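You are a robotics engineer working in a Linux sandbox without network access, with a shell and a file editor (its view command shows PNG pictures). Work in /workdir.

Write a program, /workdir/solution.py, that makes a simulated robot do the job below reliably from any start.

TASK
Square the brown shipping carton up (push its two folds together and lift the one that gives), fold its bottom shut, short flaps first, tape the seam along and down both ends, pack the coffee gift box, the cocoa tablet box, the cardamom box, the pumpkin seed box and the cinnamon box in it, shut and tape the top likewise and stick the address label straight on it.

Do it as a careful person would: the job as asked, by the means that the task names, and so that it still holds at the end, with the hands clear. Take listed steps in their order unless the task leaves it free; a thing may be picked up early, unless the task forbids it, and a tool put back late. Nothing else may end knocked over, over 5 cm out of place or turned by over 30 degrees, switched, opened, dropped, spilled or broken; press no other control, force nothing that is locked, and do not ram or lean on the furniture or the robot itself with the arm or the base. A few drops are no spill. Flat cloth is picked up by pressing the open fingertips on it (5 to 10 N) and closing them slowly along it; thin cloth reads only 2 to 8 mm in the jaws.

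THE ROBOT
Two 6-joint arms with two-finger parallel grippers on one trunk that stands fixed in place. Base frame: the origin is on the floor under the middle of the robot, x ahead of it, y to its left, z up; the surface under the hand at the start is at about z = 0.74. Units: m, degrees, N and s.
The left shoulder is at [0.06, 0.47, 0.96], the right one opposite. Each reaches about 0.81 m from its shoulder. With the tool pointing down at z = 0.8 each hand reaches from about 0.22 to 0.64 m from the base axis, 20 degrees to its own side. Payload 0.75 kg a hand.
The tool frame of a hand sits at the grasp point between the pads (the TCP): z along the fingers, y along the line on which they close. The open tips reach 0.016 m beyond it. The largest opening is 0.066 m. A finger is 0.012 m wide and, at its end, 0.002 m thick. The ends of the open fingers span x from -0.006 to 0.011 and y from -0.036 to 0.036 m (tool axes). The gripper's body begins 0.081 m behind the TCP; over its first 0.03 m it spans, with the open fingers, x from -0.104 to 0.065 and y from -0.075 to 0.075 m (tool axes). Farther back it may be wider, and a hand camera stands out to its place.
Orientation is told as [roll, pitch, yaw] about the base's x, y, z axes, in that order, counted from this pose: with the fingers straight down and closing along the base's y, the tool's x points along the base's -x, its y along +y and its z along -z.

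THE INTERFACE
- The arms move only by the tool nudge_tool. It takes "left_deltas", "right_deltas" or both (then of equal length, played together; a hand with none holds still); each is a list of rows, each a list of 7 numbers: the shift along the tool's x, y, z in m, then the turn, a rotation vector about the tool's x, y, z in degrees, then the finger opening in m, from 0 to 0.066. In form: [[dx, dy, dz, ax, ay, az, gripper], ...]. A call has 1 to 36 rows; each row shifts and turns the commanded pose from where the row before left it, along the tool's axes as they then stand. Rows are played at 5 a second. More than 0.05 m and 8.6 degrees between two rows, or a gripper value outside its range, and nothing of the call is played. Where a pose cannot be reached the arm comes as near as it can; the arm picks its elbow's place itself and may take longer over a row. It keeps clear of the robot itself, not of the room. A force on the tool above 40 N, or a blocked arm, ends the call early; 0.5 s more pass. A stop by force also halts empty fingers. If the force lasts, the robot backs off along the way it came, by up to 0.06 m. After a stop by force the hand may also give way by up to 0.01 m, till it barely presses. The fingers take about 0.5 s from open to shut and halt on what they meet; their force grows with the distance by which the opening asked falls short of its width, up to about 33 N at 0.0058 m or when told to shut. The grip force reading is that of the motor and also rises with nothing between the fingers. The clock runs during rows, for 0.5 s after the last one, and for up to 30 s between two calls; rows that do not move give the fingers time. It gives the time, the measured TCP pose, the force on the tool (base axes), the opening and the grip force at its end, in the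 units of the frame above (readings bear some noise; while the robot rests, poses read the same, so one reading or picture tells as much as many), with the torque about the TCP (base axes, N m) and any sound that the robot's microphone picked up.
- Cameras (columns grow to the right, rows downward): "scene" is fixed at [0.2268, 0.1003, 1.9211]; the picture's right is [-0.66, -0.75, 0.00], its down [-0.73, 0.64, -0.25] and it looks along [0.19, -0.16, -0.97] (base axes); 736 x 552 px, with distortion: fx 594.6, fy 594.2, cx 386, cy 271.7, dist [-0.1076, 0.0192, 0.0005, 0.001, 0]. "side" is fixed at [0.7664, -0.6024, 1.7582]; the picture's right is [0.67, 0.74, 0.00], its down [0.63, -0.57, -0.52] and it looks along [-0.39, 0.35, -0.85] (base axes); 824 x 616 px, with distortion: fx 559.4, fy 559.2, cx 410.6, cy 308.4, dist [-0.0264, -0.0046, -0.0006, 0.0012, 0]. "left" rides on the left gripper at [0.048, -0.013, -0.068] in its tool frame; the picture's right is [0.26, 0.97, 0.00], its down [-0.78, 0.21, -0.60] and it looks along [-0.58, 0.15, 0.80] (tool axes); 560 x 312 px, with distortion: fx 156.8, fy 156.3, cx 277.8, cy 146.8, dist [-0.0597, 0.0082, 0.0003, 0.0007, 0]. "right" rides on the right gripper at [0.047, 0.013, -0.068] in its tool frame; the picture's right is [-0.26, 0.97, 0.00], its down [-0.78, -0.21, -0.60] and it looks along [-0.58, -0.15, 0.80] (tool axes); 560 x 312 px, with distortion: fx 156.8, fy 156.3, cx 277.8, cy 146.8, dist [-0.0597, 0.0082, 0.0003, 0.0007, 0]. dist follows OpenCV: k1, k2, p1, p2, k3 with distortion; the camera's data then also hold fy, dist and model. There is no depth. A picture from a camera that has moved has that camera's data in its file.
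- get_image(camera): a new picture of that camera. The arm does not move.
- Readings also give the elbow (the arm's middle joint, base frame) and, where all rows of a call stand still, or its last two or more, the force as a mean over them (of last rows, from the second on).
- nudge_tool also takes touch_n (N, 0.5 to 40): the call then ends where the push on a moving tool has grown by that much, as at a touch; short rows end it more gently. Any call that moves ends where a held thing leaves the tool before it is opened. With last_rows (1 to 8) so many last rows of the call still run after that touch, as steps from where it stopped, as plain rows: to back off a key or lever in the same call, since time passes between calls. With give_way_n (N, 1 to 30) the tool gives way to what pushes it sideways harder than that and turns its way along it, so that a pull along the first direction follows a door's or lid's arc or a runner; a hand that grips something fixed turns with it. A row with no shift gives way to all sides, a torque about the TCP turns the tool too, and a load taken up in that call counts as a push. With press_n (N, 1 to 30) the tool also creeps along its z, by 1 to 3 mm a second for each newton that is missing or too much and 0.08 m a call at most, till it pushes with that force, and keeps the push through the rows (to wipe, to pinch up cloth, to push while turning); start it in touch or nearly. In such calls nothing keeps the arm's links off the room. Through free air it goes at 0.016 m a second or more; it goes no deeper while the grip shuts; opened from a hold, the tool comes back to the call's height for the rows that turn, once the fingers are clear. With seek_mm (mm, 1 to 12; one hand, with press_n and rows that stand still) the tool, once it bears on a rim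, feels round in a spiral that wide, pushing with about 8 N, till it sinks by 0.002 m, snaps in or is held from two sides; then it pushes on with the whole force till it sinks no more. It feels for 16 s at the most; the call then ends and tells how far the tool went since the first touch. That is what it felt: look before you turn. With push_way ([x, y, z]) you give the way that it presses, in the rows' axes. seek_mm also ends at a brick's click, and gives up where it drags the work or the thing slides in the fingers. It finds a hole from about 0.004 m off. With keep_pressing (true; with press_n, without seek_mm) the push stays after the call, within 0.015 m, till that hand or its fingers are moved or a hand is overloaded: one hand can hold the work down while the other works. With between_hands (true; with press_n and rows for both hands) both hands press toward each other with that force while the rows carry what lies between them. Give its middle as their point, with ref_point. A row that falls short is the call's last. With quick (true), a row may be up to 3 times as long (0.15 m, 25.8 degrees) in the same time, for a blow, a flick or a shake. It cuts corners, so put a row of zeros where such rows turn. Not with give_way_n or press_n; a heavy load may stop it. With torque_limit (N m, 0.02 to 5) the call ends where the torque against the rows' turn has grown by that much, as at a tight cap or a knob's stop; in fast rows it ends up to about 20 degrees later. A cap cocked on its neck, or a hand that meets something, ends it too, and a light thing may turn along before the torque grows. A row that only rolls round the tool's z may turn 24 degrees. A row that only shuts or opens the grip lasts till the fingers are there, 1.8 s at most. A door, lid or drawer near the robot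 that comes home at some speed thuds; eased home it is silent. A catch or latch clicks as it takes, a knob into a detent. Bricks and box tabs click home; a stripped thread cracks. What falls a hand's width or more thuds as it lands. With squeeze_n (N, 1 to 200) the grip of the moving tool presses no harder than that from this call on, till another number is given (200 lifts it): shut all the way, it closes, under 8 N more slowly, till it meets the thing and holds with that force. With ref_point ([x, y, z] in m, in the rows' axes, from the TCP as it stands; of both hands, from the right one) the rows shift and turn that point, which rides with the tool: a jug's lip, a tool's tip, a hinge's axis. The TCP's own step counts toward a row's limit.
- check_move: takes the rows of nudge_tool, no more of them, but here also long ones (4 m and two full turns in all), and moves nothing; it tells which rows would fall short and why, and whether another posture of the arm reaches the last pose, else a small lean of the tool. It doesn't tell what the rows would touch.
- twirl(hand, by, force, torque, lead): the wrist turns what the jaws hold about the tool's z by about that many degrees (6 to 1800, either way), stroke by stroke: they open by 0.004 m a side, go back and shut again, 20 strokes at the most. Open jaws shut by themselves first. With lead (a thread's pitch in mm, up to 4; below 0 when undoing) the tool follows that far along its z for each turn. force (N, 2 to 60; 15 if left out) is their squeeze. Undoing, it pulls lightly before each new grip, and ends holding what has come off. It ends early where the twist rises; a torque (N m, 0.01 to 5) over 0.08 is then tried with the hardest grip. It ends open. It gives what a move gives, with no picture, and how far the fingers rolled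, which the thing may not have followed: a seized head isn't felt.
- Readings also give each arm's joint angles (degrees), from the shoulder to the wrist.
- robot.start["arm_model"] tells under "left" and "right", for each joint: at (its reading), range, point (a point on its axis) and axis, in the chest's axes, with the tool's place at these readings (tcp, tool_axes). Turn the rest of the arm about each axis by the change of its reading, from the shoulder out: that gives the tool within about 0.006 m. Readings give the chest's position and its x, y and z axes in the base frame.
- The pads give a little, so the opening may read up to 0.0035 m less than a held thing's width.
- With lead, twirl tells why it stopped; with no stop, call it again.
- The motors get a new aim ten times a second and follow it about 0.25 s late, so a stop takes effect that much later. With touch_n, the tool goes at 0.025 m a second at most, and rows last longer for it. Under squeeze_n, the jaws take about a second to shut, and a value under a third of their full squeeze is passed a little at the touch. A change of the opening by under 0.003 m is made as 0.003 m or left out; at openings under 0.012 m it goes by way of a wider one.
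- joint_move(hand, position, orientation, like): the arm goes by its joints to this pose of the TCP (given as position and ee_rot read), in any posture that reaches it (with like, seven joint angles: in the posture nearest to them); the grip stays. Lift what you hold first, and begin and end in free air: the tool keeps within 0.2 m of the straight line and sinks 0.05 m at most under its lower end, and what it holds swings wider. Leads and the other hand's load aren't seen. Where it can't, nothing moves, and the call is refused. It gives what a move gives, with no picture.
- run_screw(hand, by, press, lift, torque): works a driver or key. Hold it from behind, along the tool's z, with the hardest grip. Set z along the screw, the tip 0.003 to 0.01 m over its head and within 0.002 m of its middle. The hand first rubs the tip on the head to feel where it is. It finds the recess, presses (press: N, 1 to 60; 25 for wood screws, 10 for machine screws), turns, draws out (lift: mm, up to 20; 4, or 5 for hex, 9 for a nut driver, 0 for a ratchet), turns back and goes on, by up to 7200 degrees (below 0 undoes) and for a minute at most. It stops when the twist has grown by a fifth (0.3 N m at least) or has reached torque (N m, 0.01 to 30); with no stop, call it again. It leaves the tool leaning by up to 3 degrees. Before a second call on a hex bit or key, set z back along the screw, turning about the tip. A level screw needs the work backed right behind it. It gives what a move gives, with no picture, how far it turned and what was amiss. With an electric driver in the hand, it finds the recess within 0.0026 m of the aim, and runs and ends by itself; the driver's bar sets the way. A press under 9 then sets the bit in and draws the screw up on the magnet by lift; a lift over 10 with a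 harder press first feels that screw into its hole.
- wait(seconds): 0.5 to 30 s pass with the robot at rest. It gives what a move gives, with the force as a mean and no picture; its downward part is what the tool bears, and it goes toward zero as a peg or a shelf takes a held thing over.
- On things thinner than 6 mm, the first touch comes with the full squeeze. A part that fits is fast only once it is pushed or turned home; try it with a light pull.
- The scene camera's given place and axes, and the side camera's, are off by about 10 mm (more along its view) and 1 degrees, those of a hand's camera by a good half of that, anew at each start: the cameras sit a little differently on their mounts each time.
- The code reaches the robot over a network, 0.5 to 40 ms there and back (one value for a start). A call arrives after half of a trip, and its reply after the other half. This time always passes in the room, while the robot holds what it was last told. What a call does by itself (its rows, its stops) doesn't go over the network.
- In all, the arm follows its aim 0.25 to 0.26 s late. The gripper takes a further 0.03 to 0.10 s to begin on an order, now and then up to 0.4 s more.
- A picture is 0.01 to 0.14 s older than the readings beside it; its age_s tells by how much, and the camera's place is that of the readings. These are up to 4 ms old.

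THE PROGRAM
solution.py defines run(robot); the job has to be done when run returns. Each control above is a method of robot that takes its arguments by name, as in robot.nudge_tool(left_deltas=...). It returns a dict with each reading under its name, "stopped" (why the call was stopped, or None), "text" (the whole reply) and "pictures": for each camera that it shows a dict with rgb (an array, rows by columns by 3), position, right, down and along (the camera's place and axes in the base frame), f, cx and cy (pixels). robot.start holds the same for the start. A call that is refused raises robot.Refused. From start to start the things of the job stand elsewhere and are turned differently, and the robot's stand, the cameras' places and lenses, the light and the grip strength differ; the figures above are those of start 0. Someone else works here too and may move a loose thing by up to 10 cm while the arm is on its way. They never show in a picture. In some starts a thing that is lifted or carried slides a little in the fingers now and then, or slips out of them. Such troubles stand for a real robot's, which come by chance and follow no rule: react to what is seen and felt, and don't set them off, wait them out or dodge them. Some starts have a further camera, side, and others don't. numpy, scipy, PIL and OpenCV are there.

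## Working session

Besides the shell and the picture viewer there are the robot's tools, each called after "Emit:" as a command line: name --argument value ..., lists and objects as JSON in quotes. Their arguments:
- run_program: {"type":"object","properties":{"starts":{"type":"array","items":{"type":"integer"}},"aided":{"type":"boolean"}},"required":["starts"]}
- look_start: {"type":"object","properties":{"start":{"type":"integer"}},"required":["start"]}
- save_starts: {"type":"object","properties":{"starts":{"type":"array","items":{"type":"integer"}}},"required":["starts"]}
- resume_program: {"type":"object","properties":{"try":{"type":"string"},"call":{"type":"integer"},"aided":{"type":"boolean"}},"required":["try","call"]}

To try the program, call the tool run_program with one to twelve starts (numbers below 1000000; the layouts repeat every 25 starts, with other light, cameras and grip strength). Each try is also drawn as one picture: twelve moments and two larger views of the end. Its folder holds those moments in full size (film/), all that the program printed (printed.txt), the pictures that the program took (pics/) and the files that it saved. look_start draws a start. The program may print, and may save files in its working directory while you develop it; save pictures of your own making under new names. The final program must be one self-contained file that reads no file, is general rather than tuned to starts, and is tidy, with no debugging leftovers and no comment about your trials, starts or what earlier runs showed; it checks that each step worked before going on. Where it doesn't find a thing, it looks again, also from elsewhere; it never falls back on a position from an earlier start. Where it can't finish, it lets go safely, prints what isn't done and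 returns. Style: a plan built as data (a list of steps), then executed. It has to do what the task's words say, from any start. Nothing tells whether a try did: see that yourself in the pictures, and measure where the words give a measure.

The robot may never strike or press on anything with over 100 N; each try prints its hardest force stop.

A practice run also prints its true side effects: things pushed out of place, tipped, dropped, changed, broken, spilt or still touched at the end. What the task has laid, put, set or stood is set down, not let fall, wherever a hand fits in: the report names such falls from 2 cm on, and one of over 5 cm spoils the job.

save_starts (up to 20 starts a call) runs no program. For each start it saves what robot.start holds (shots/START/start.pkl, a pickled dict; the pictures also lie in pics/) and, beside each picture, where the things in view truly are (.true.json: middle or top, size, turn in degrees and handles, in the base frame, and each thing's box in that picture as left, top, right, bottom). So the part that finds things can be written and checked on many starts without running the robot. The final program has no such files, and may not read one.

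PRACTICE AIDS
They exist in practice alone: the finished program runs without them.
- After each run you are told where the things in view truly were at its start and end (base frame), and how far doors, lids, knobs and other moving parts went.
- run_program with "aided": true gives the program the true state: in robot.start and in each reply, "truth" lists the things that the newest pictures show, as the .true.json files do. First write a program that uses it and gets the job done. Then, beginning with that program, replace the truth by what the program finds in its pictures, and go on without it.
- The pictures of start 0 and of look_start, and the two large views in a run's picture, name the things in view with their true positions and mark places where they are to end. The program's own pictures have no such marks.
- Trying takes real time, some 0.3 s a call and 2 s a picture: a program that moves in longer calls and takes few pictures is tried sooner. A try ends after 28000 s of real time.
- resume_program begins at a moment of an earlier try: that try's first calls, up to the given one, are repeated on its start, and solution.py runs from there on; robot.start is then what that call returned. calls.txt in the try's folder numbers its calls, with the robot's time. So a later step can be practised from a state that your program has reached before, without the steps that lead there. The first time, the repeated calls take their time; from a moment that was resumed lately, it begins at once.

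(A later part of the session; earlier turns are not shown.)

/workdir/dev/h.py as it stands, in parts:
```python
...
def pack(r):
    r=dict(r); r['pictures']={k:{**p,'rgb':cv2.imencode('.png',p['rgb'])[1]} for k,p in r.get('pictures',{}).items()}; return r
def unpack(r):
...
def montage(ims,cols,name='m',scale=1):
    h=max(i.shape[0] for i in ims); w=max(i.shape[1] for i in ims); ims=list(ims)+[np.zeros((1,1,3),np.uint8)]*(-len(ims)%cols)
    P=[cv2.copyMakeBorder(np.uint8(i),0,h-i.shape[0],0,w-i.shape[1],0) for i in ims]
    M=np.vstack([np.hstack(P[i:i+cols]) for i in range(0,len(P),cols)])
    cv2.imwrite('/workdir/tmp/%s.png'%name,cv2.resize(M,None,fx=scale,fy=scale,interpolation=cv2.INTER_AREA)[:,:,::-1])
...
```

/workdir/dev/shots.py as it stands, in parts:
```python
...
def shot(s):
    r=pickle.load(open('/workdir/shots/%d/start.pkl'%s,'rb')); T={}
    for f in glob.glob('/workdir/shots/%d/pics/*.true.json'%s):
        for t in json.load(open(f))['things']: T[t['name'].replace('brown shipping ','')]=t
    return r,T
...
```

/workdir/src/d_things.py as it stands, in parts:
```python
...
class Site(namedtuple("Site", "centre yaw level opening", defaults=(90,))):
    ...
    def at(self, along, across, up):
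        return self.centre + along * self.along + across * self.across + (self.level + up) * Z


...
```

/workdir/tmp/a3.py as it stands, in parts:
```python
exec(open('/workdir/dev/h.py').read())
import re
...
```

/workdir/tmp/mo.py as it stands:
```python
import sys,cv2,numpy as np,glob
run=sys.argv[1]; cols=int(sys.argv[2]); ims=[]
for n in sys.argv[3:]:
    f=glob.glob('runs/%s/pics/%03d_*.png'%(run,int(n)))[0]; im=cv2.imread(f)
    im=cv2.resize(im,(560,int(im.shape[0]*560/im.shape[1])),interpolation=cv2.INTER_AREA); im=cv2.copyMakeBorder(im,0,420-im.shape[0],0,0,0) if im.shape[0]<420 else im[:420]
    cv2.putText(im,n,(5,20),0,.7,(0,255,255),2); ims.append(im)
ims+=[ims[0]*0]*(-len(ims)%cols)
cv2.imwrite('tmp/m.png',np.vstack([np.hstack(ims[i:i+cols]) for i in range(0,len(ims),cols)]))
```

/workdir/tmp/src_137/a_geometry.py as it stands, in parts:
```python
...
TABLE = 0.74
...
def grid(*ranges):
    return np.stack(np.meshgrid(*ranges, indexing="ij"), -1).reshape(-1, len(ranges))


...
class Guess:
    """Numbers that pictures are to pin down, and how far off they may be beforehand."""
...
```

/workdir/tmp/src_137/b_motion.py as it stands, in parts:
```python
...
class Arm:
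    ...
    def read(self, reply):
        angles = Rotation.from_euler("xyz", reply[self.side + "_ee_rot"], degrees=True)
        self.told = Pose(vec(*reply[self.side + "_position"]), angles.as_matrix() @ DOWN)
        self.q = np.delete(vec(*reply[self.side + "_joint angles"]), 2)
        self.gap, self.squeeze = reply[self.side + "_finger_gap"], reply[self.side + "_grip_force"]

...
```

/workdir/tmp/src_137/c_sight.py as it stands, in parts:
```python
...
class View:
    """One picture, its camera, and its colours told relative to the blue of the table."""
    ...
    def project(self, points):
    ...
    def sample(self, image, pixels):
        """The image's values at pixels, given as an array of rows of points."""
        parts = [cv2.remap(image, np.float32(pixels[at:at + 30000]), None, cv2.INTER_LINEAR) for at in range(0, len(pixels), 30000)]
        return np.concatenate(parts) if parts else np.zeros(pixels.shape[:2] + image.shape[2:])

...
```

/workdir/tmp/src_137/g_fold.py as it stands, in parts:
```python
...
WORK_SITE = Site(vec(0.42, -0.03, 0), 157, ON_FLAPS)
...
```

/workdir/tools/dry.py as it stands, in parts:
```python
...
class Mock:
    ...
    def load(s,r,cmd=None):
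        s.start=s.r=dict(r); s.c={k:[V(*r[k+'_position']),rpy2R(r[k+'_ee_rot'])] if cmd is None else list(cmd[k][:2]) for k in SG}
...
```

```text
truly, at the start (base frame, m): brown shipping carton middle [0.367, 0.116, 0.742], turned -66.0 degrees; coffee gift box middle [0.336, 0.305, 0.76], turned -80.0 degrees; brown shipping carton inside top [0.326, 0.098, 0.828], turned -66.0 degrees; cocoa tablet box middle [0.325, 0.413, 0.758], turned -176.0 degrees; cardamom box middle [0.34, 0.523, 0.755], turned 69.0 degrees; pumpkin seed box middle [0.53, -0.422, 0.756], turned -112.0 degrees; cinnamon box middle [0.395, -0.424, 0.754], turned -87.0 degrees; address label middle [0.6, 0.354, 0.815], turned -110.0 degrees; brown shipping carton back bottom flap middle [0.35, -0.077, 0.752], turned to 0.0 degrees (shut 90.0, open 0.0); brown shipping carton right bottom flap middle [0.367, -0.108, 0.745], turned to -0.0 degrees (shut 90.0, open 0.0); brown shipping carton front bottom flap middle [0.281, 0.078, 0.742], turned to 0.0 degrees (shut 90.0, open 0.0); brown shipping carton back wall middle [0.436, -0.039, 0.752], turned to 178.0 degrees (shut 90.0, open 0.0); brown shipping carton left bottom flap middle [0.271, 0.112, 0.749], turned to 0.0 degrees (shut 90.0, open 0.0); brown shipping carton right wall middle [0.45, -0.072, 0.745], turned to 2.0 degrees (shut 90.0, open 0.0); brown shipping carton left wall middle [0.353, 0.148, 0.749], turned to 2.0 degrees (shut 90.0, open 0.0); brown shipping carton left top flap middle [0.435, 0.185, 0.749], turned to 0.0 degrees (shut 90.0, open 0.0)
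truly, at the end (base frame, m): brown shipping carton middle [0.371, -0.124, 0.792], turned 159.0 degrees; coffee gift box middle [0.44, -0.112, 0.767], turned 70.0 degrees; brown shipping carton inside top [0.403, -0.044, 0.748], turned 159.0 degrees; cocoa tablet box middle [0.336, -0.066, 0.765], turned -111.0 degrees; cardamom box middle [0.381, 0.015, 0.762], turned 69.0 degrees; pumpkin seed box middle [0.47, -0.024, 0.763], turned 67.0 degrees; cinnamon box middle [0.466, -0.033, 0.793], turned 69.0 degrees; address label middle [0.418, -0.01, 0.845], turned -111.0 degrees
truly, parts that move: brown shipping carton back bottom flap turns from 90 (shut) to 0 (open) degrees: 0 at the start, -6.3 to 90.3 on the way, 90 at the end; brown shipping carton right bottom flap turns from 90 (shut) to 0 (open) degrees: -0 at the start, -0 to 172 on the way, 89.7 at the end; brown shipping carton front bottom flap turns from 90 (shut) to 0 (open) degrees: 0 at the start, -0.7 to 90.3 on the way, 90 at the end; brown shipping carton back wall turns from 90 (shut) to 0 (open) degrees: 178 at the start, 45 to 178 on the way, 88 at the end; brown shipping carton left bottom flap turns from 90 (shut) to 0 (open) degrees: 0 at the start, -0.6 to 172 on the way, 89.7 at the end; brown shipping carton right wall turns from 90 (shut) to 0 (open) degrees: 2 at the start, 2 to 135 on the way, 92 at the end; brown shipping carton left wall turns from 90 (shut) to 0 (open) degrees: 2 at the start, 2 to 135 on the way, 92 at the end; brown shipping carton left top flap turns from 90 (shut) to 0 (open) degrees: 0 at the start, -1.3 to 105.5 on the way, 90 at the end
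The carton is packed, taped and labelled.

start 70008: the program ran to its end; ended at 1115 s after 486 calls; force stops 0; side effects: coffee gift box was let fall 2 cm into its place; picture: runs/140_start70008/film.png
truly, at the start (base frame, m): brown shipping carton middle [0.463, 0.056, 0.742], turned -90.0 degrees; coffee gift box middle [0.609, 0.448, 0.76], turned -27.0 degrees; brown shipping carton inside top [0.418, 0.056, 0.828], turned -90.0 degrees; cocoa tablet box middle [0.535, 0.278, 0.758], turned -173.0 degrees; cardamom box middle [0.383, 0.437, 0.755], turned 128.0 degrees; pumpkin seed box middle [0.417, -0.57, 0.756], turned -89.0 degrees; cinnamon box middle [0.648, -0.45, 0.754], turned -68.0 degrees; address label middle [0.647, 0.285, 0.815], turned -72.0 degrees; brown shipping carton back bottom flap middle [0.368, -0.114, 0.752], turned to 0.0 degrees (shut 90.0, open 0.0); brown shipping carton right bottom flap middle [0.372, -0.149, 0.745], turned to -0.0 degrees (shut 90.0, open 0.0); brown shipping carton back wall middle [0.462, -0.114, 0.752], turned to 178.0 degrees (shut 90.0, open 0.0); brown shipping carton right wall middle [0.462, -0.149, 0.745], turned to 2.0 degrees (shut 90.0, open 0.0); brown shipping carton front bottom flap middle [0.369, 0.056, 0.742], turned to 0.0 degrees (shut 90.0, open 0.0); brown shipping carton left bottom flap middle [0.373, 0.091, 0.749], turned to 0.0 degrees (shut 90.0, open 0.0); brown shipping carton back top flap middle [0.556, -0.114, 0.752], turned to 0.0 degrees (shut 90.0, open 0.0); brown shipping carton left wall middle [0.463, 0.091, 0.749], turned to 2.0 degrees (shut 90.0, open 0.0)
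truly, at the end (base frame, m): brown shipping carton middle [0.382, -0.116, 0.792], turned 159.0 degrees; coffee gift box middle [0.455, -0.106, 0.767], turned -107.0 degrees; brown shipping carton inside top [0.413, -0.035, 0.748], turned 159.0 degrees; cocoa tablet box middle [0.342, -0.056, 0.765], turned -109.0 degrees; cardamom box middle [0.389, 0.02, 0.762], turned 71.0 degrees; pumpkin seed box middle [0.478, -0.016, 0.763], turned 68.0 degrees; cinnamon box middle [0.475, -0.028, 0.793], turned -108.0 degrees; address label middle [0.43, 0.002, 0.845], turned -112.0 degrees
truly, parts that move: brown shipping carton back bottom flap turns from 90 (shut) to 0 (open) degrees: 0 at the start, -8 to 90.4 on the way, 90.1 at the end; brown shipping carton right bottom flap turns from 90 (shut) to 0 (open) degrees: -0 at the start, -1 to 172 on the way, 89.8 at the end; brown shipping carton back wall turns from 90 (shut) to 0 (open) degrees: 178 at the start, 45 to 178 on the way, 88.1 at the end; brown shipping carton right wall turns from 90 (shut) to 0 (open) degrees: 2 at the start, 2 to 135 on the way, 91.9 at the end; brown shipping carton front bottom flap turns from 90 (shut) to 0 (open) degrees: 0 at the start, -1.5 to 90.3 on the way, 90 at the end; brown shipping carton left bottom flap turns from 90 (shut) to 0 (open) degrees: 0 at the start, -1.5 to 172 on the way, 89.7 at the end; brown shipping carton back top flap turns from 90 (shut) to 0 (open) degrees: 0 at the start, -1.1 to 90.3 on the way, 90.3 at the end; brown shipping carton left wall turns from 90 (shut) to 0 (open) degrees: 2 at the start, 2 to 135 on the way, 92 at the end
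The carton is packed, taped and labelled.

start 70013: the program ran to its end; ended at 1144 s after 494 calls; force stops 0; side effects: none; picture: runs/140_start70013/film.png
truly, at the start (base frame, m): brown shipping carton middle [0.43, -0.029, 0.742], turned -109.0 degrees; coffee gift box middle [0.339, 0.268, 0.76], turned 8.0 degrees; brown shipping carton inside top [0.388, -0.015, 0.828], turned -109.0 degrees; cocoa tablet box middle [0.626, 0.339, 0.758], turned -89.0 degrees; cardamom box middle [0.311, 0.385, 0.755], turned -66.0 degrees; pumpkin seed box middle [0.418, -0.528, 0.756], turned -98.0 degrees; cinnamon box middle [0.363, -0.645, 0.754], turned -11.0 degrees; address label middle [0.499, 0.223, 0.815], turned -98.0 degrees; brown shipping carton back bottom flap middle [0.286, -0.16, 0.752], turned to 0.0 degrees (shut 90.0, open 0.0); brown shipping carton back wall middle [0.375, -0.19, 0.752], turned to 178.0 degrees (shut 90.0, open 0.0); brown shipping carton right bottom flap middle [0.279, -0.195, 0.745], turned to -0.0 degrees (shut 90.0, open 0.0); brown shipping carton right wall middle [0.364, -0.224, 0.745], turned to 2.0 degrees (shut 90.0, open 0.0); brown shipping carton back top flap middle [0.464, -0.221, 0.752], turned to 0.0 degrees (shut 90.0, open 0.0); brown shipping carton front bottom flap middle [0.341, 0.001, 0.742], turned to 0.0 degrees (shut 90.0, open 0.0); brown shipping carton left bottom flap middle [0.356, 0.033, 0.749], turned to 0.0 degrees (shut 90.0, open 0.0); brown shipping carton left wall middle [0.441, 0.004, 0.749], turned to 2.0 degrees (shut 90.0, open 0.0)
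truly, at the end (base frame, m): brown shipping carton middle [0.387, -0.127, 0.792], turned 159.0 degrees; coffee gift box middle [0.457, -0.115, 0.767], turned 76.0 degrees; brown shipping carton inside top [0.418, -0.046, 0.748], turned 159.0 degrees; cocoa tablet box middle [0.345, -0.069, 0.765], turned -113.0 degrees; cardamom box middle [0.391, 0.007, 0.762], turned 72.0 degrees; pumpkin seed box middle [0.484, -0.027, 0.763], turned 69.0 degrees; cinnamon box middle [0.485, -0.03, 0.793], turned -109.0 degrees; address label middle [0.432, -0.011, 0.845], turned -111.0 degrees
truly, parts that move: brown shipping carton back bottom flap turns from 90 (shut) to 0 (open) degrees: 0 at the start, -7 to 90.4 on the way, 90 at the end; brown shipping carton back wall turns from 90 (shut) to 0 (open) degrees: 178 at the start, 45 to 178 on the way, 88 at the end; brown shipping carton right bottom flap turns from 90 (shut) to 0 (open) degrees: -0 at the start, -0.3 to 172 on the way, 89.8 at the end; brown shipping carton right wall turns from 90 (shut) to 0 (open) degrees: 2 at the start, 2 to 135 on the way, 92 at the end; brown shipping carton back top flap turns from 90 (shut) to 0 (open) degrees: 0 at the start, -1.4 to 90.3 on the way, 90.3 at the end; brown shipping carton front bottom flap turns from 90 (shut) to 0 (open) degrees: 0 at the start, 0 to 90.3 on the way, 90 at the end; brown shipping carton left bottom flap turns from 90 (shut) to 0 (open) degrees: 0 at the start, -3.4 to 172 on the way, 89.7 at the end; brown shipping carton left wall turns from 90 (shut) to 0 (open) degrees: 2 at the start, 2 to 135 on the way, 92 at the end
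The carton is packed, taped and labelled.

start 70016: the program ran to its end; ended at 1061 s after 448 calls; force stops 1, the hardest at 40 N; side effects: none; picture: runs/140_start70016/film.png
truly, at the start (base frame, m): coffee gift box middle [0.381, 0.206, 0.76], turned -5.0 degrees; brown shipping carton inside top [0.331, -0.012, 0.828], turned -74.0 degrees; cocoa tablet box middle [0.325, 0.39, 0.758], turned -107.0 degrees; cardamom box middle [0.499, 0.313, 0.755], turned -7.0 degrees; pumpkin seed box middle [0.536, -0.598, 0.756], turned -63.0 degrees; cinnamon box middle [0.38, -0.523, 0.754], turned -90.0 degrees; address label middle [0.625, 0.279, 0.815], turned -125.0 degrees; brown shipping carton left wall middle [0.364, 0.034, 0.749], turned to 2.0 degrees (shut 90.0, open 0.0); brown shipping carton left bottom flap middle [0.277, 0.009, 0.749], turned to 0.0 degrees (shut 90.0, open 0.0); brown shipping carton left top flap middle [0.45, 0.059, 0.749], turned to 0.0 degrees (shut 90.0, open 0.0); brown shipping carton back bottom flap middle [0.331, -0.189, 0.752], turned to 0.0 degrees (shut 90.0, open 0.0); brown shipping carton back wall middle [0.421, -0.163, 0.752], turned to 178.0 degrees (shut 90.0, open 0.0); brown shipping carton front bottom flap middle [0.283, -0.025, 0.742], turned to 0.0 degrees (shut 90.0, open 0.0); brown shipping carton front top flap middle [0.464, 0.027, 0.742], turned to 0.0 degrees (shut 90.0, open 0.0); brown shipping carton right bottom flap middle [0.344, -0.221, 0.745], turned to -0.0 degrees (shut 90.0, open 0.0); brown shipping carton right wall middle [0.431, -0.196, 0.745], turned to 2.0 degrees (shut 90.0, open 0.0)
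truly, at the end (base frame, m): brown shipping carton middle [0.397, -0.126, 0.792], turned 156.0 degrees; coffee gift box middle [0.466, -0.116, 0.767], turned 73.0 degrees; brown shipping carton inside top [0.433, -0.047, 0.748], turned 156.0 degrees; cocoa tablet box middle [0.362, -0.065, 0.765], turned -114.0 degrees; cardamom box middle [0.41, 0.011, 0.762], turned 65.0 degrees; pumpkin seed box middle [0.507, -0.033, 0.763], turned -112.0 degrees; cinnamon box middle [0.493, -0.038, 0.793], turned 70.0 degrees; address label middle [0.45, -0.012, 0.845], turned -113.0 degrees
truly, parts that move: brown shipping carton left wall turns from 90 (shut) to 0 (open) degrees: 2 at the start, 2 to 135 on the way, 92 at the end; brown shipping carton left bottom flap turns from 90 (shut) to 0 (open) degrees: 0 at the start, -0.9 to 172 on the way, 89.7 at the end; brown shipping carton left top flap turns from 90 (shut) to 0 (open) degrees: 0 at the start, -1.3 to 106.3 on the way, 90 at the end; brown shipping carton back bottom flap turns from 90 (shut) to 0 (open) degrees: 0 at the start, -4.8 to 90.3 on the way, 90 at the end; brown shipping carton back wall turns from 90 (shut) to 0 (open) degrees: 178 at the start, 45 to 178 on the way, 88 at the end; brown shipping carton front bottom flap turns from 90 (shut) to 0 (open) degrees: 0 at the start, -2 to 90.3 on the way, 90 at the end; brown shipping carton front top flap turns from 90 (shut) to 0 (open) degrees: 0 at the start, -6.1 to 90.3 on the way, 90.1 at the end; brown shipping carton right bottom flap turns from 90 (shut) to 0 (open) degrees: -0 at the start, -0 to 172 on the way, 89.8 at the end
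The carton is packed, taped and labelled.

start 70022: the program ran to its end; ended at 1100 s after 486 calls; force stops 0; side effects: none; picture: runs/140_start70022/film.png
truly, at the start (base frame, m): coffee gift box middle [0.415, 0.305, 0.76], turned -90.0 degrees; brown shipping carton inside top [0.439, 0.142, 0.828], turned -93.0 degrees; cocoa tablet box middle [0.412, 0.396, 0.758], turned 133.0 degrees; cardamom box middle [0.419, 0.507, 0.755], turned -29.0 degrees; pumpkin seed box middle [0.523, -0.485, 0.756], turned -141.0 degrees; cinnamon box middle [0.602, -0.386, 0.754], turned -100.0 degrees; address label middle [0.568, 0.369, 0.815], turned -81.0 degrees; brown shipping carton left bottom flap middle [0.395, 0.179, 0.749], turned to 0.0 degrees (shut 90.0, open 0.0); brown shipping carton front bottom flap middle [0.39, 0.145, 0.742], turned to 0.0 degrees (shut 90.0, open 0.0); brown shipping carton left wall middle [0.485, 0.175, 0.749], turned to 2.0 degrees (shut 90.0, open 0.0); brown shipping carton left top flap middle [0.575, 0.171, 0.749], turned to 0.0 degrees (shut 90.0, open 0.0); brown shipping carton back bottom flap middle [0.382, -0.025, 0.752], turned to 0.0 degrees (shut 90.0, open 0.0); label feeder middle [0.594, 0.373, 0.777], turned -81.0 degrees; brown shipping carton front top flap middle [0.577, 0.136, 0.742], turned to 0.0 degrees (shut 90.0, open 0.0); brown shipping carton back wall middle [0.475, -0.03, 0.752], turned to 178.0 degrees (shut 90.0, open 0.0); brown shipping carton right bottom flap middle [0.384, -0.06, 0.745], turned to -0.0 degrees (shut 90.0, open 0.0)
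truly, at the end (base frame, m): brown shipping carton middle [0.402, -0.139, 0.792], turned 161.0 degrees; coffee gift box middle [0.472, -0.128, 0.767], turned 75.0 degrees; brown shipping carton inside top [0.43, -0.057, 0.748], turned 161.0 degrees; cocoa tablet box middle [0.364, -0.083, 0.765], turned 71.0 degrees; cardamom box middle [0.4, -0.002, 0.762], turned -109.0 degrees; pumpkin seed box middle [0.497, -0.038, 0.763], turned -109.0 degrees; cinnamon box middle [0.49, -0.047, 0.793], turned -105.0 degrees; address label middle [0.446, -0.02, 0.845], turned -107.0 degrees
truly, parts that move: brown shipping carton left bottom flap turns from 90 (shut) to 0 (open) degrees: 0 at the start, -1.2 to 172 on the way, 89.8 at the end; brown shipping carton front bottom flap turns from 90 (shut) to 0 (open) degrees: 0 at the start, -1.6 to 90.3 on the way, 90 at the end; brown shipping carton left wall turns from 90 (shut) to 0 (open) degrees: 2 at the start, 2 to 135 on the way, 92 at the end; brown shipping carton left top flap turns from 90 (shut) to 0 (open) degrees: 0 at the start, -1.4 to 106.9 on the way, 90 at the end; brown shipping carton back bottom flap turns from 90 (shut) to 0 (open) degrees: 0 at the start, -4.9 to 90.3 on the way, 90 at the end; brown shipping carton front top flap turns from 90 (shut) to 0 (open) degrees: 0 at the start, -8.1 to 90.3 on the way, 90.1 at the end; brown shipping carton back wall turns from 90 (shut) to 0 (open) degrees: 178 at the start, 45 to 178 on the way, 88 at the end; brown shipping carton right bottom flap turns from 90 (shut) to 0 (open) degrees: -0 at the start, -0 to 172 on the way, 89.8 at the end
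The carton is packed, taped and labelled.
```

```bash
cd /workdir && python tools/ends.py 140 0 6 && cp tmp/m.png tmp/m1.png && python tools/ends.py 140 6 12 && python - <<'E'
import cv2,numpy as np
a,b=cv2.imread('/workdir/tmp/m1.png'),cv2.imread('/workdir/tmp/m.png'); cv2.imwrite('/workdir/tmp/m.png',np.hstack([a,b]))
E
grep -n -i "stop" runs/140_start70011/calls.txt runs/140_start70016/calls.txt | head; ls runs/140_start70011/pics | grep png | tr '\n' ' ' | sed 's/.png//g' | cut -c300-1500
```

```text
23_left 124_right 136_scene 137_left 138_right 151_scene 153_scene 155_right 172_scene 173_left 186_scene 187_left 208_scene 209_left 210_right 223_scene 225_scene 228_right 246_scene 247_left 253_scene 254_left 267_scene 292_scene 294_left 295_right 309_scene 310_left 311_right 323_scene 324_left 325_right 336_scene 337_left 338_right 340_scene 344_left 346_left 348_scene 351_left 354_left 367_scene 369_scene 373_left 376_left 388_scene 390_scene 394_left 398_left 410_scene 412_scene 416_right 419_right 428_scene 429_left 430_right 433_scene 435_right 438_right 449_scene 451_scene 455_right 457_right 469_scene 480_scene 481_left 482_right 497_scene 509_scene 511_scene 514_right 530_scene 531_left 537_scene 538_left 550_scene 573_scene 575_left 576_right 579_scene 584_left 596_scene 620_scene 
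```

View /workdir/tmp/m.png

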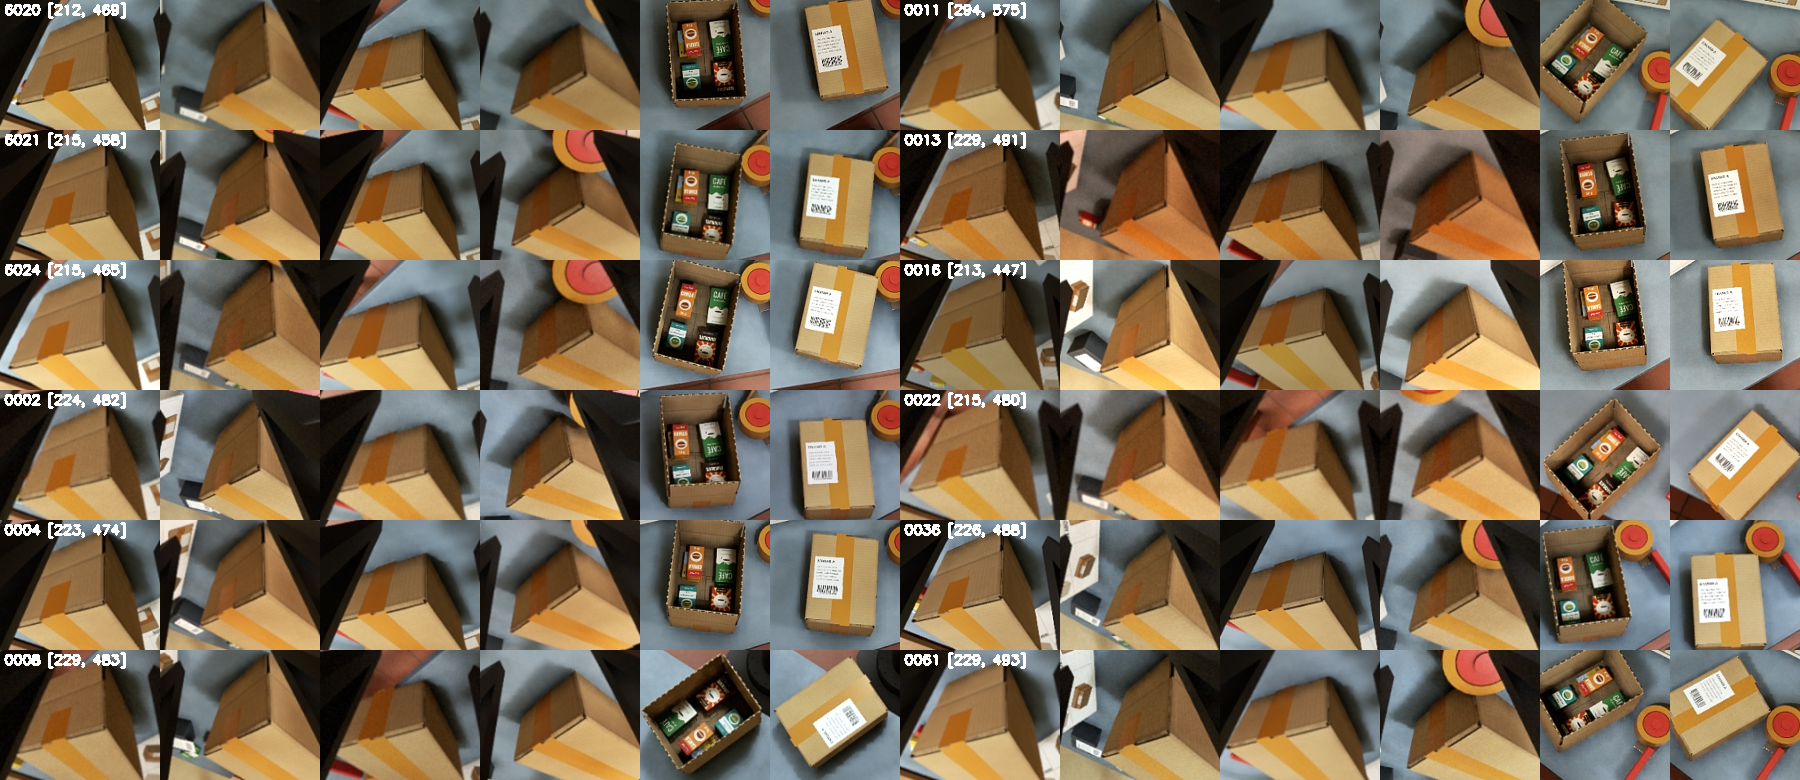

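```bash
cd /workdir && python tmp/mo.py 140_start70011 3 151 172 173 186 187 208 && sed -n 1,215p src/h_tape.py
```

```text
# --------------------------------------------------------------------------- the tape gun

GRIP = Pose(vec(0.045, 0, 0), DOWN @ rot_z(180))  # the tool on the gun's handle
ROLLER, ROLLER_RADIUS = vec(0.2293, -0.031, 0), 0.0173
OVER_FLAPS = 1.06  # at this height the roller passes over standing flaps
STIFFNESS = 500  # of the arm that holds the gun, in N/m
END, TOP = vec(LENGTH / 2, LONG_HINGE) + SHEET / 2 + ROLLER_RADIUS  # where the roller's axis runs
TWIST = vec(0.001, 0, 0, 0, 0, 2.5)  # a small shift and turn of the gun in the fingers
DRAWN_OUT = vec(0.004, 0, 0, 0, 0, 0)  # of them by the pull of the tape
HANGING_HIGH = Posture((20, 0, 65, 0, 25, 0), 0)  # the gun hangs beside the carton, with the wrist bent down
HANGING_MIDWAY = Posture((20, -12, 112, 0, -20, 0), 0)  # and bent up
HANGING_LOW = Posture((20, 0, 118, 0, -28, 0), 0)


def on_gun(arm, gun):
    """The pose in which to take the lying gun, as near to its direction as the wrist rolls."""
    point = gun.centre + GRIP.p[0] * heading(gun.yaw) + (GUN_LEVEL - 0.002) * Z
    poses = (Pose(point, rot_z(gun.yaw - turn) @ GRIP.R, 0.055) for turn in range(360))
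    return next(pose for pose in poses if -167 < arm.joints_for(arm.eased(pose))[5] < 0)


def rolling_up(arm, grasp):
    """Poses that stand the gun up on its roller, since held level it would twist out of the fingers."""
    yaw, foot, poses, pitch = yaw_of(grasp.R[:, 0]), vec(0.193, -0.036, -0.029), [], 0
    for roll, least in ((0, 12), (6, 24), (16, 34), (30, 42), (45, 48), (60, 52), (75, 56), (90, 60)):
        for pitch in range(max(pitch, least), 90):
            axes = rot_z(yaw) @ rot_y(pitch) @ rot_x(roll)
            drawn = foot[0] * (1 - cos(pitch)) + (grasp.p[0] - 0.4) * ramp(roll, 0, 30)
            pose = Pose(grasp.p + (rot_z(yaw) - axes) @ foot - drawn * heading(yaw), axes @ GRIP.R, 0)
            if -171 < arm.joints_for(pose, vec(0, 0, 0, 45, 90, -170))[5] < 0:
                break
        poses.append(pose)
    return poses


def with_roller_at(point, yaw, pitch, slip=(0,) * 6):
    """The tool's pose with the roller at the point and the handle rising from it toward yaw."""
    axes = rot_z(yaw + 180) @ rot_x(90) @ rot_z(-pitch)
    return Pose(point - axes @ (ROLLER - GRIP.p + slip[:3]), axes @ rotation(slip[3:]).T @ GRIP.R, 0)


def roller_of(tool):
    return tool.p + tool.R @ GRIP.R.T @ (ROLLER - GRIP.p)


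def holds_gun(arm):
    return 0.017 < arm.gap < 0.028


def take_gun(job):
    rig, arm = job.rig, job.rig.right
    job.hover_over("tape gun", arm, partial(on_gun, arm), 0.07)
    grasp = on_gun(arm, job.loose["tape gun"])
    rig.move(right=backed(grasp, 0.033), step=0.012)
    rig.move(right=grasp, step=0.008)
    rig.settle("right")
    rig.grip(right=0)
    inhand('shut')
    require(holds_gun(arm), "the gun's handle is not between the fingers")
    rising = rolling_up(arm, grasp)
    rig.move(right=rising, step=0.012, turn=4)
    job.taken, job.gun_place = Taken(arm, "tape gun", grasp), job.gun_place or grasp
    inhand('rolled')
    rig.move(right=shifted(rising[-1], 0.07 * Z))
    rig.settle("right")
    inhand('up')
    require(holds_gun(arm), "the tape gun has slipped from the fingers")
    rig.move(right=with_roller_at(vec(0.48, -0.4, 1), 165, 75), step=0.02, turn=5)
    rig.move(right=HANGING_HIGH, step=0.02, turn=5, by_joints=True)
    inhand('high')
    rig.leap(arm, HANGING_LOW)
    rig.settle("right")
    inhand('low')
    require(holds_gun(arm), "the tape gun has slipped from the fingers")


def held_gun(tool, *slip):
    axes = tool.R @ GRIP.R.T @ rotation(slip[3:])
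    return placed(GUN_TAPE, tool.p + axes @ (slip[:3] - GRIP.p), axes)


class Stroke:
    """Leads the roller over the carton. A stage is a place along and up, the gun's pitch, a push along the seam and a weight."""

    def __init__(self, job):
        self.job, self.rig, self.arm = job, job.rig, job.rig.right
        self.slip = vec(-0.005, 0, 0, 0, 3, 0)  # how the gun is shifted and turned in the fingers
        self.high = 0  # how far the arm runs above its goal

    def look(self):
        """Measure the slip from above and from the left hand."""
        gun = Shape(partial(held_gun, self.arm.pose), ("tape", "not tape"), self.slip, (0.004, 0.003, 0.004, 1, 5, 2))
        views = self.job.glance(), self.job.eyes.look("left")
        require(views[0], "the carton is not where it was")
        sightings = fit([(view, gun) for view in views], [gun], (24, 12, 5, 3))
        inhand('measured %s %s' % (mm((rotation(gun.value[3:]) @ (gun.value[:3] - GRIP.p + ROLLER)) @ GRIP.R), ['%.2f' % match([s]) for s in sightings]))
        require(match(sightings) > 0.2, "the tape gun does not hang as it should")
        self.slip = gun.value

    def pose(self, along, up, pitch, push=0, weight=0):
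        force, loose = vec(push, -weight), vec(-sin(pitch + 9), cos(pitch + 9))  # the handle gives this way in the fingers
        bend, site = force @ loose / 280, self.job.site
        along, up = vec(along, up - self.high) + force / STIFFNESS + bend * loose
        aside = 0.0004 * abs(push) - 0.0008 * max(weight, 0) + 0.001 + 0.003 * ramp(along, 0.1, 0.14)  # the arm gives sideways too
        return with_roller_at(site.at(along, aside, up), site.yaw, pitch - np.degrees(bend / 0.187), self.slip)

    def fly(self, *stages):
        self.rig.move(right=[self.pose(*stage) for stage in stages], step=0.012)

    def roll(self, *stages):
        """Go slowly through the stages; returns what was heard."""
        del self.rig.sounds[:]
        self.rig.move(right=[self.pose(*stage) for stage in stages], step=0.004, turn=3, rest=0)
        rolled('', stages[-1])
        return self.rig.sounds

    def lay(self, stage):
        """Roll along the top, and bear down harder till tape is heard to come off; returns whether it is."""
        for _ in range(4):
            heard = self.roll(stage)
            if self.arm.lag[2] > 0.024:  # the gun has slid out of the fingers a little
                self.slip = self.slip + 2 * DRAWN_OUT
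            if "rip" in heard:
                return True
            self.high += 0.004
        return False

    def twist(self, weak, firm):
        """Allow for so many twists of the gun in a weak grip and in a firm one."""
        self.slip = self.slip + TWIST * np.interp(self.arm.squeeze, (18, 33), (weak, firm))

    def bear(self, stage, force):
        """Roll along a wall; returns whether tape is heard to come off.

        The gun twists away in the fingers, so the hand turns after it till then, or till the arm feels the force."""
        way = np.sign(stage[3])
        for _ in range(6):
            if "rip" in self.roll(stage) or -way * self.arm.lag @ self.job.site.along > force / STIFFNESS or abs(self.slip[5]) > 33:
                break
            self.twist(way, way)
        return "rip" in self.rig.sounds


def tape_far_end(job):
    """Roll the tape up the far end and over the edge."""
    stroke = job.stroke = Stroke(job)
    stroke.fly((-0.18, 0.1, 85))
    job.rig.settle("right")
    stroke.look()
    stroke.fly((-END - 0.035, 0.015, 85), (-END - 0.008, 0.02, 85))
    hanging, caught = stroke.slip, []
    stroke.twist(3.5, 0)
    for up, pitch in ((0.02, 84), (0.038, 83), (0.056, 82)):
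        stroke.high = stroke.arm.lag[2]
        caught.append(stroke.bear((-END, up, pitch, 10), 5.5))
    require(any(caught), "the tape has not caught on the carton")
    stroke.slip = hanging
    stuck = "rip" in stroke.roll((-END, 0.058, 82, 1), (-END + 0.003, TOP + 0.015, 83), (-0.116, TOP + 0.02, 83))
    stroke.slip = hanging + DRAWN_OUT
    stroke.look()
    stroke.high = 0
    (stroke.roll if stuck else stroke.lay)((-0.116, TOP, 80, 0, 6))
    require(stroke.lay((-0.09, TOP, 76, 0.5, 5)), "the tape has not caught on the flaps")


def beside_seam(site, up):
    return tips_at(site.at(0.02, 0.066, LONG_HINGE + up), aim(-Z - 0.75 * site.across - 0.7 * site.along, y=site.across), 0)


def tape_seam(job):
    """Make way with the left hand, and roll the tape along the seam."""
    rig, site, stroke = job.rig, job.site, job.stroke
    rig.move(left=shifted(rig.left.goal, 0.065 * Z), step=0.008)
    rig.move(left=[on_seam(site, 0.04, 0.03, 0.066, 0, 32, 20), beside_seam(site, 0.04)])
    rig.move(left=beside_seam(site, -0.019), step=0.008)
    for along, pitch in zip(np.linspace(-0.06, 0.095, 6), np.linspace(69, 34, 6)):
        require(stroke.lay((along, TOP, pitch, 1.5, 4)), "the tape does not stick along the seam")
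    job.glance()


def tape_near_end(job):
    """Roll the tape over the edge and down the near end, and cut it."""
    stroke = job.stroke
    stroke.roll((0.12, TOP, 33, 2.5, 3), (END, TOP, 32, 3), (END + 0.006, TOP - 0.01, 30, 2))
    stroke.high = stroke.arm.lag[2]
    stroke.roll((END, 0.038, 30, -5.5, 1))
    stroke.twist(-6, -2.5)
    for up in (0.038, 0.022, 0.006):
        stroke.bear((END, up, 30, -5.5, 1), 4.3)
    cut = any("snap" in stroke.roll((END + out, up, pitch, -3, -1))  # the blade cuts only a taut tape
              for out, up, pitch in ((0, 0.018, 38), (0, 0.015, 46), (0, 0.012, 52), (0, 0.009, 58), (0.01, 0.004, 62),
                                     (0.025, 0, 66), (0.04, -0.004, 66), (0.055, -0.008, 66)))
    stroke.fly((END + 0.045, 0.012, 60), (END + 0.045, 0.11, 60))
    job.rig.move(left=backed(beside_seam(job.site, 0.02), 0.08))
    require(cut or "snap" in job.rig.sounds, "the tape has not been cut")


def put_gun_back(job):
    """Lay the gun down where it was taken; if it slips out on the way, it is left to be retrieved."""
    rig, arm, site = job.rig, job.rig.right, job.site
    rig.swing(left=PARKED)
    if arm.q[4] < 45:
        if roller_of(arm.pose)[2] > OVER_FLAPS - 0.03:
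            rig.move(right=HANGING_MIDWAY, step=0.02, turn=5, by_joints=True)
        else:
            rig.move(right=with_roller_at(flat(site.at(-0.03, -0.12, 0)) + OVER_FLAPS * Z, site.yaw, 80), step=0.02, turn=5)
        rig.move(right=HANGING_LOW, step=0.02, turn=5, by_joints=True)
        rig.leap(arm, HANGING_HIGH)
    laid = shifted(job.gun_place, 0.002 * Z - 0.012 * job.gun_place.R[:, 0], 0)  # taping draws the gun out of the fingers
    rising = rolling_up(arm, laid)
    rig.move(right=[with_roller_at(vec(0.48, -0.4, 1), 165, 75), shifted(rising[-1], 0.07 * Z)], step=0.02, turn=5)
    rig.settle("right")
    inhand('over')
```

View /workdir/tmp/m.png

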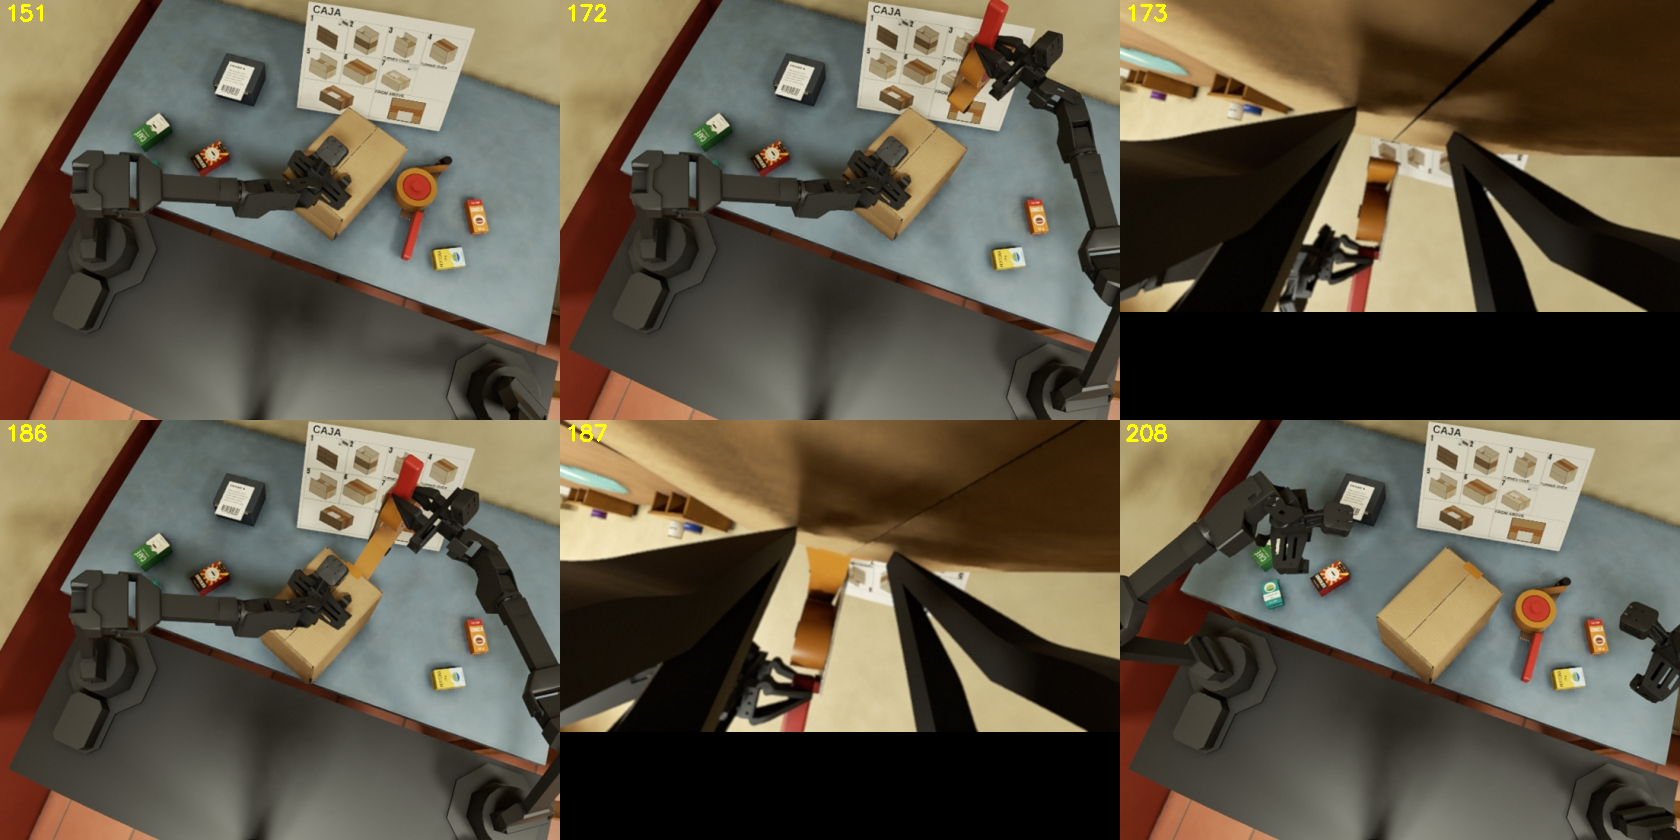

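```bash
cd /workdir && grep -n "WORK_SITE\|room_for\|FIRST_SITE" src/*.py | cut -c1-200; grep -n "def move_carton" -A32 src/g_fold.py src/f_square.py | cut -d- -f3- | cut -c1-170; cat > tmp/a5.py <<'E'
exec(open('/workdir/dev/h.py').read())
ims=[]
for k in range(25):
    st=pickle.load(open('shots/%d/start.pkl'%k,'rb')); V=View(st['pictures']['scene'],None,[Guess([0]*6,[1]*6)])
    xs=np.arange(0.95,0.15,-0.004); ys=np.arange(0.45,-0.45,-0.004)
    im=np.uint8(V.sample(V.rgb,V.project(grid(xs,ys,[TABLE]).reshape(len(xs),-1,3)))).copy()
    px=lambda p:(int((0.45-p[1])/.004),int((0.95-p[0])/.004))
    for x in (.6,.7): cv2.line(im,px((x,.45)),px((x,.4)),(255,0,0),1)
    W=WORK_SITE; cv2.polylines(im,[np.int32([px(W.at(a*.12,b*.085,0)) for a,b in((1,1),(1,-1),(-1,-1),(-1,1))])],True,(255,0,255),1)
    cv2.circle(im,px(W.at(-.18,0,0)),3,(255,0,0),-1)
    cv2.putText(im,str(k),(3,16),0,.55,(255,255,0),2); ims.append(im)
montage(ims,7)
E
python tmp/a5.py
```

```text
src/e_job.py:36:    def room_for(self, site, left=None, right=None, margin=0.015):
src/f_square.py:6:FIRST_SITE = Site(vec(0.39, -0.06, 0), 105, ON_FLAPS, 45)  # where it is stood up
src/f_square.py:31:    end = job.room_for(end, *beside(end, 0.017), margin=0)
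src/f_square.py:104:    site = FIRST_SITE
src/f_square.py:118:    site, astride = job.room_for(site, right=carried(90, 0.02), margin=0.035), shifted(raised(0, 45, OPEN), -0.012 * axes[:, 0])
src/f_square.py:164:    square = job.room_for(Site(vec(0.41, -0.015, 0), 92, ON_FLAPS))
src/f_square.py:165:    past = job.room_for(Site(square.centre, 88, ON_FLAPS, 143))
src/g_fold.py:5:WORK_SITE = Site(vec(0.42, -0.03, 0), 157, ON_FLAPS)
src/g_fold.py:71:    rig, start, end, flaps = job.rig, job.site, job.room_for(site), job.carton.flaps
src/i_pack.py:17:    rig, start, end = job.rig, job.site, job.room_for(site, *on_long_walls(site, grip, 90, -0.015))
src/z_plan.py:51:        shapes = [Carton(site._replace(opening=angle), wall_doubt=6) for angle in (2, 12, 24)] + [Carton(FIRST_SITE, wall_doubt=12)]
src/z_plan.py:73:        ("shut and tape the bottom", [retrieve_gun, partial(move_carton, site=WORK_SITE), fold_long_flaps, *TAPING]),
src/z_plan.py:78:        ("shut and tape the top", [retrieve_gun, partial(move_carton, site=WORK_SITE._replace(level=ON_BOTTOM)),
src/g_fold.py:69:def move_carton(job, site):
    """Carry the carton by its long flaps to the site, unless it stands there or these are folded already."""
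    rig, start, end, flaps = job.rig, job.site, job.room_for(site), job.carton.flaps
    if (norm(end.centre - start.centre) < 0.012 and abs(end.yaw - start.yaw) < 4) or flaps[:2].max() > 10:
        return
    pinch_flaps(rig, partial(pinching_long_flaps, start))
    rig.follow([pinching_long_flaps(Site(v[:3], v[3], site.level), 0.129, 0)
                for v in np.linspace((*start.centre, start.yaw), (*end.centre, end.yaw), 6)], step=0.012, turn=5)
    set_down(rig, partial(pinching_long_flaps, end))
    job.inspect(Carton(end, flaps), Carton(start, flaps))
    require(norm(job.site.centre - end.centre) < 0.03 and abs(job.site.yaw - end.yaw) < 8, "the carton has not come to its place")


def leaning(site, back, out):
    """The left hand's axes, with its wrist by these angles toward the robot's end of the seam and toward the back wall."""
    return aim(-Z - tan(back) * site.along - tan(out) * site.across, y=site.across)


def on_long_flaps(site, angle, along, off=0):
    """The left fingertips on the back flap, so far along the seam, and the right ones on the middle of the front flap."""
    back, front = (on_flap(site.at(at, way * WIDTH / 2, LONG_HINGE), way * site.across, angle, 0.06, off + 0.003)
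                   for way, at in ((1, along), (-1, 0)))
    return (tips_at(back, leaning(site, 35, np.interp(angle, (0, 45, 90), (28, 22, 10))), 0),
            tips_at(front, pointing(site.yaw - 90, 56), 0))


def on_seam(site, up, along=0, across=0, gap=0.05, back=48, out=0):
    """The left fingertips on both sides of the seam."""
    return tips_at(site.at(along, across, LONG_HINGE + up), leaning(site, back, out), gap)


def lid_shows(view, site, way):
    """Whether the back flap (way 1) or the front one (way -1) covers the gap between the short flaps."""
```

View /workdir/tmp/m.png

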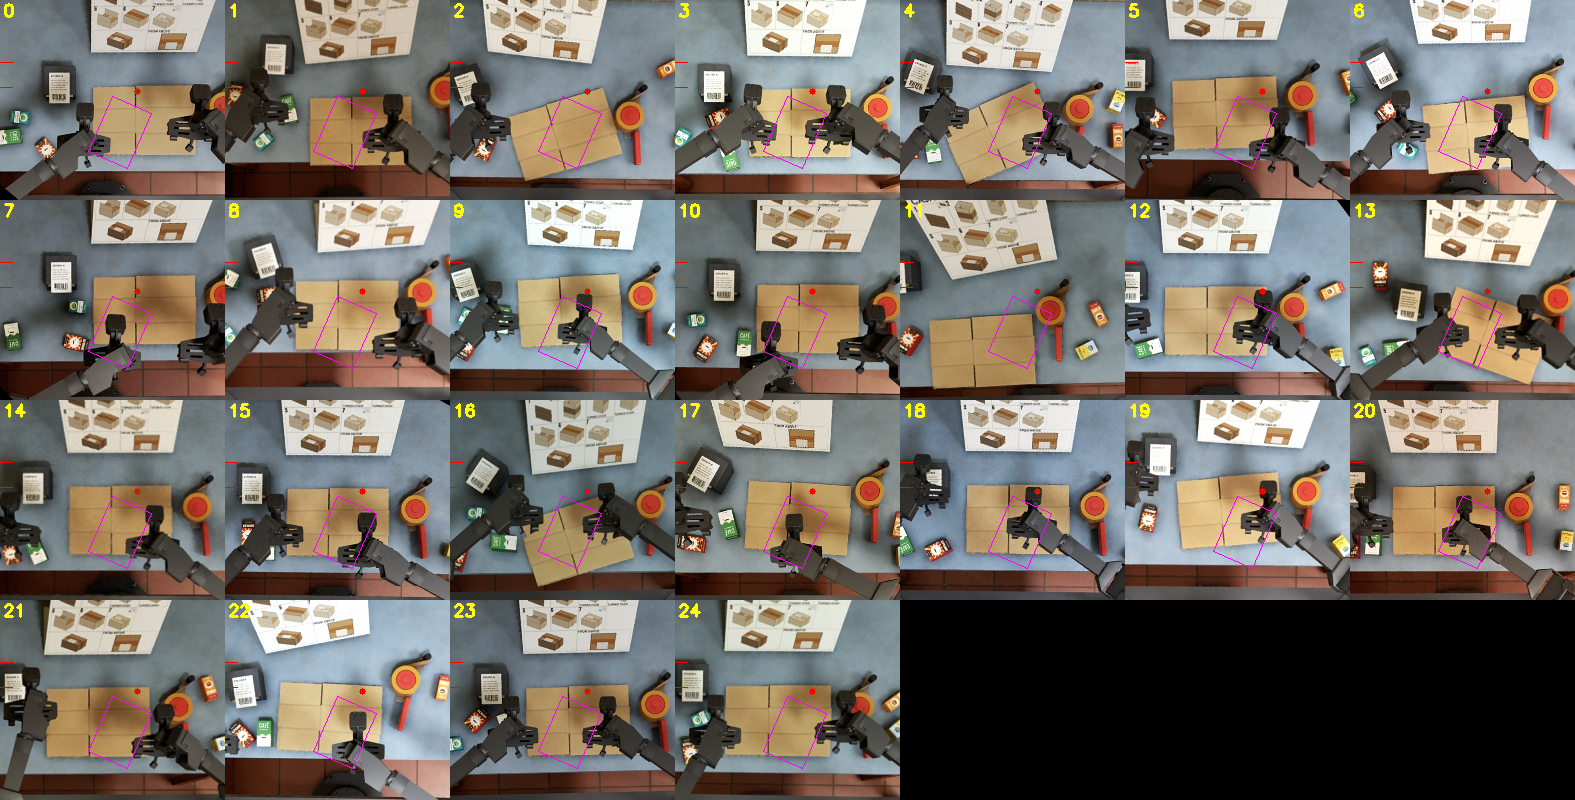

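```bash
cd /workdir && printf "exec(open('/workdir/dev/h.py').read())\ndef run(robot): drive(robot,None,'tape_seam',1)\n" > solution.py
```

```text
(no output)
```

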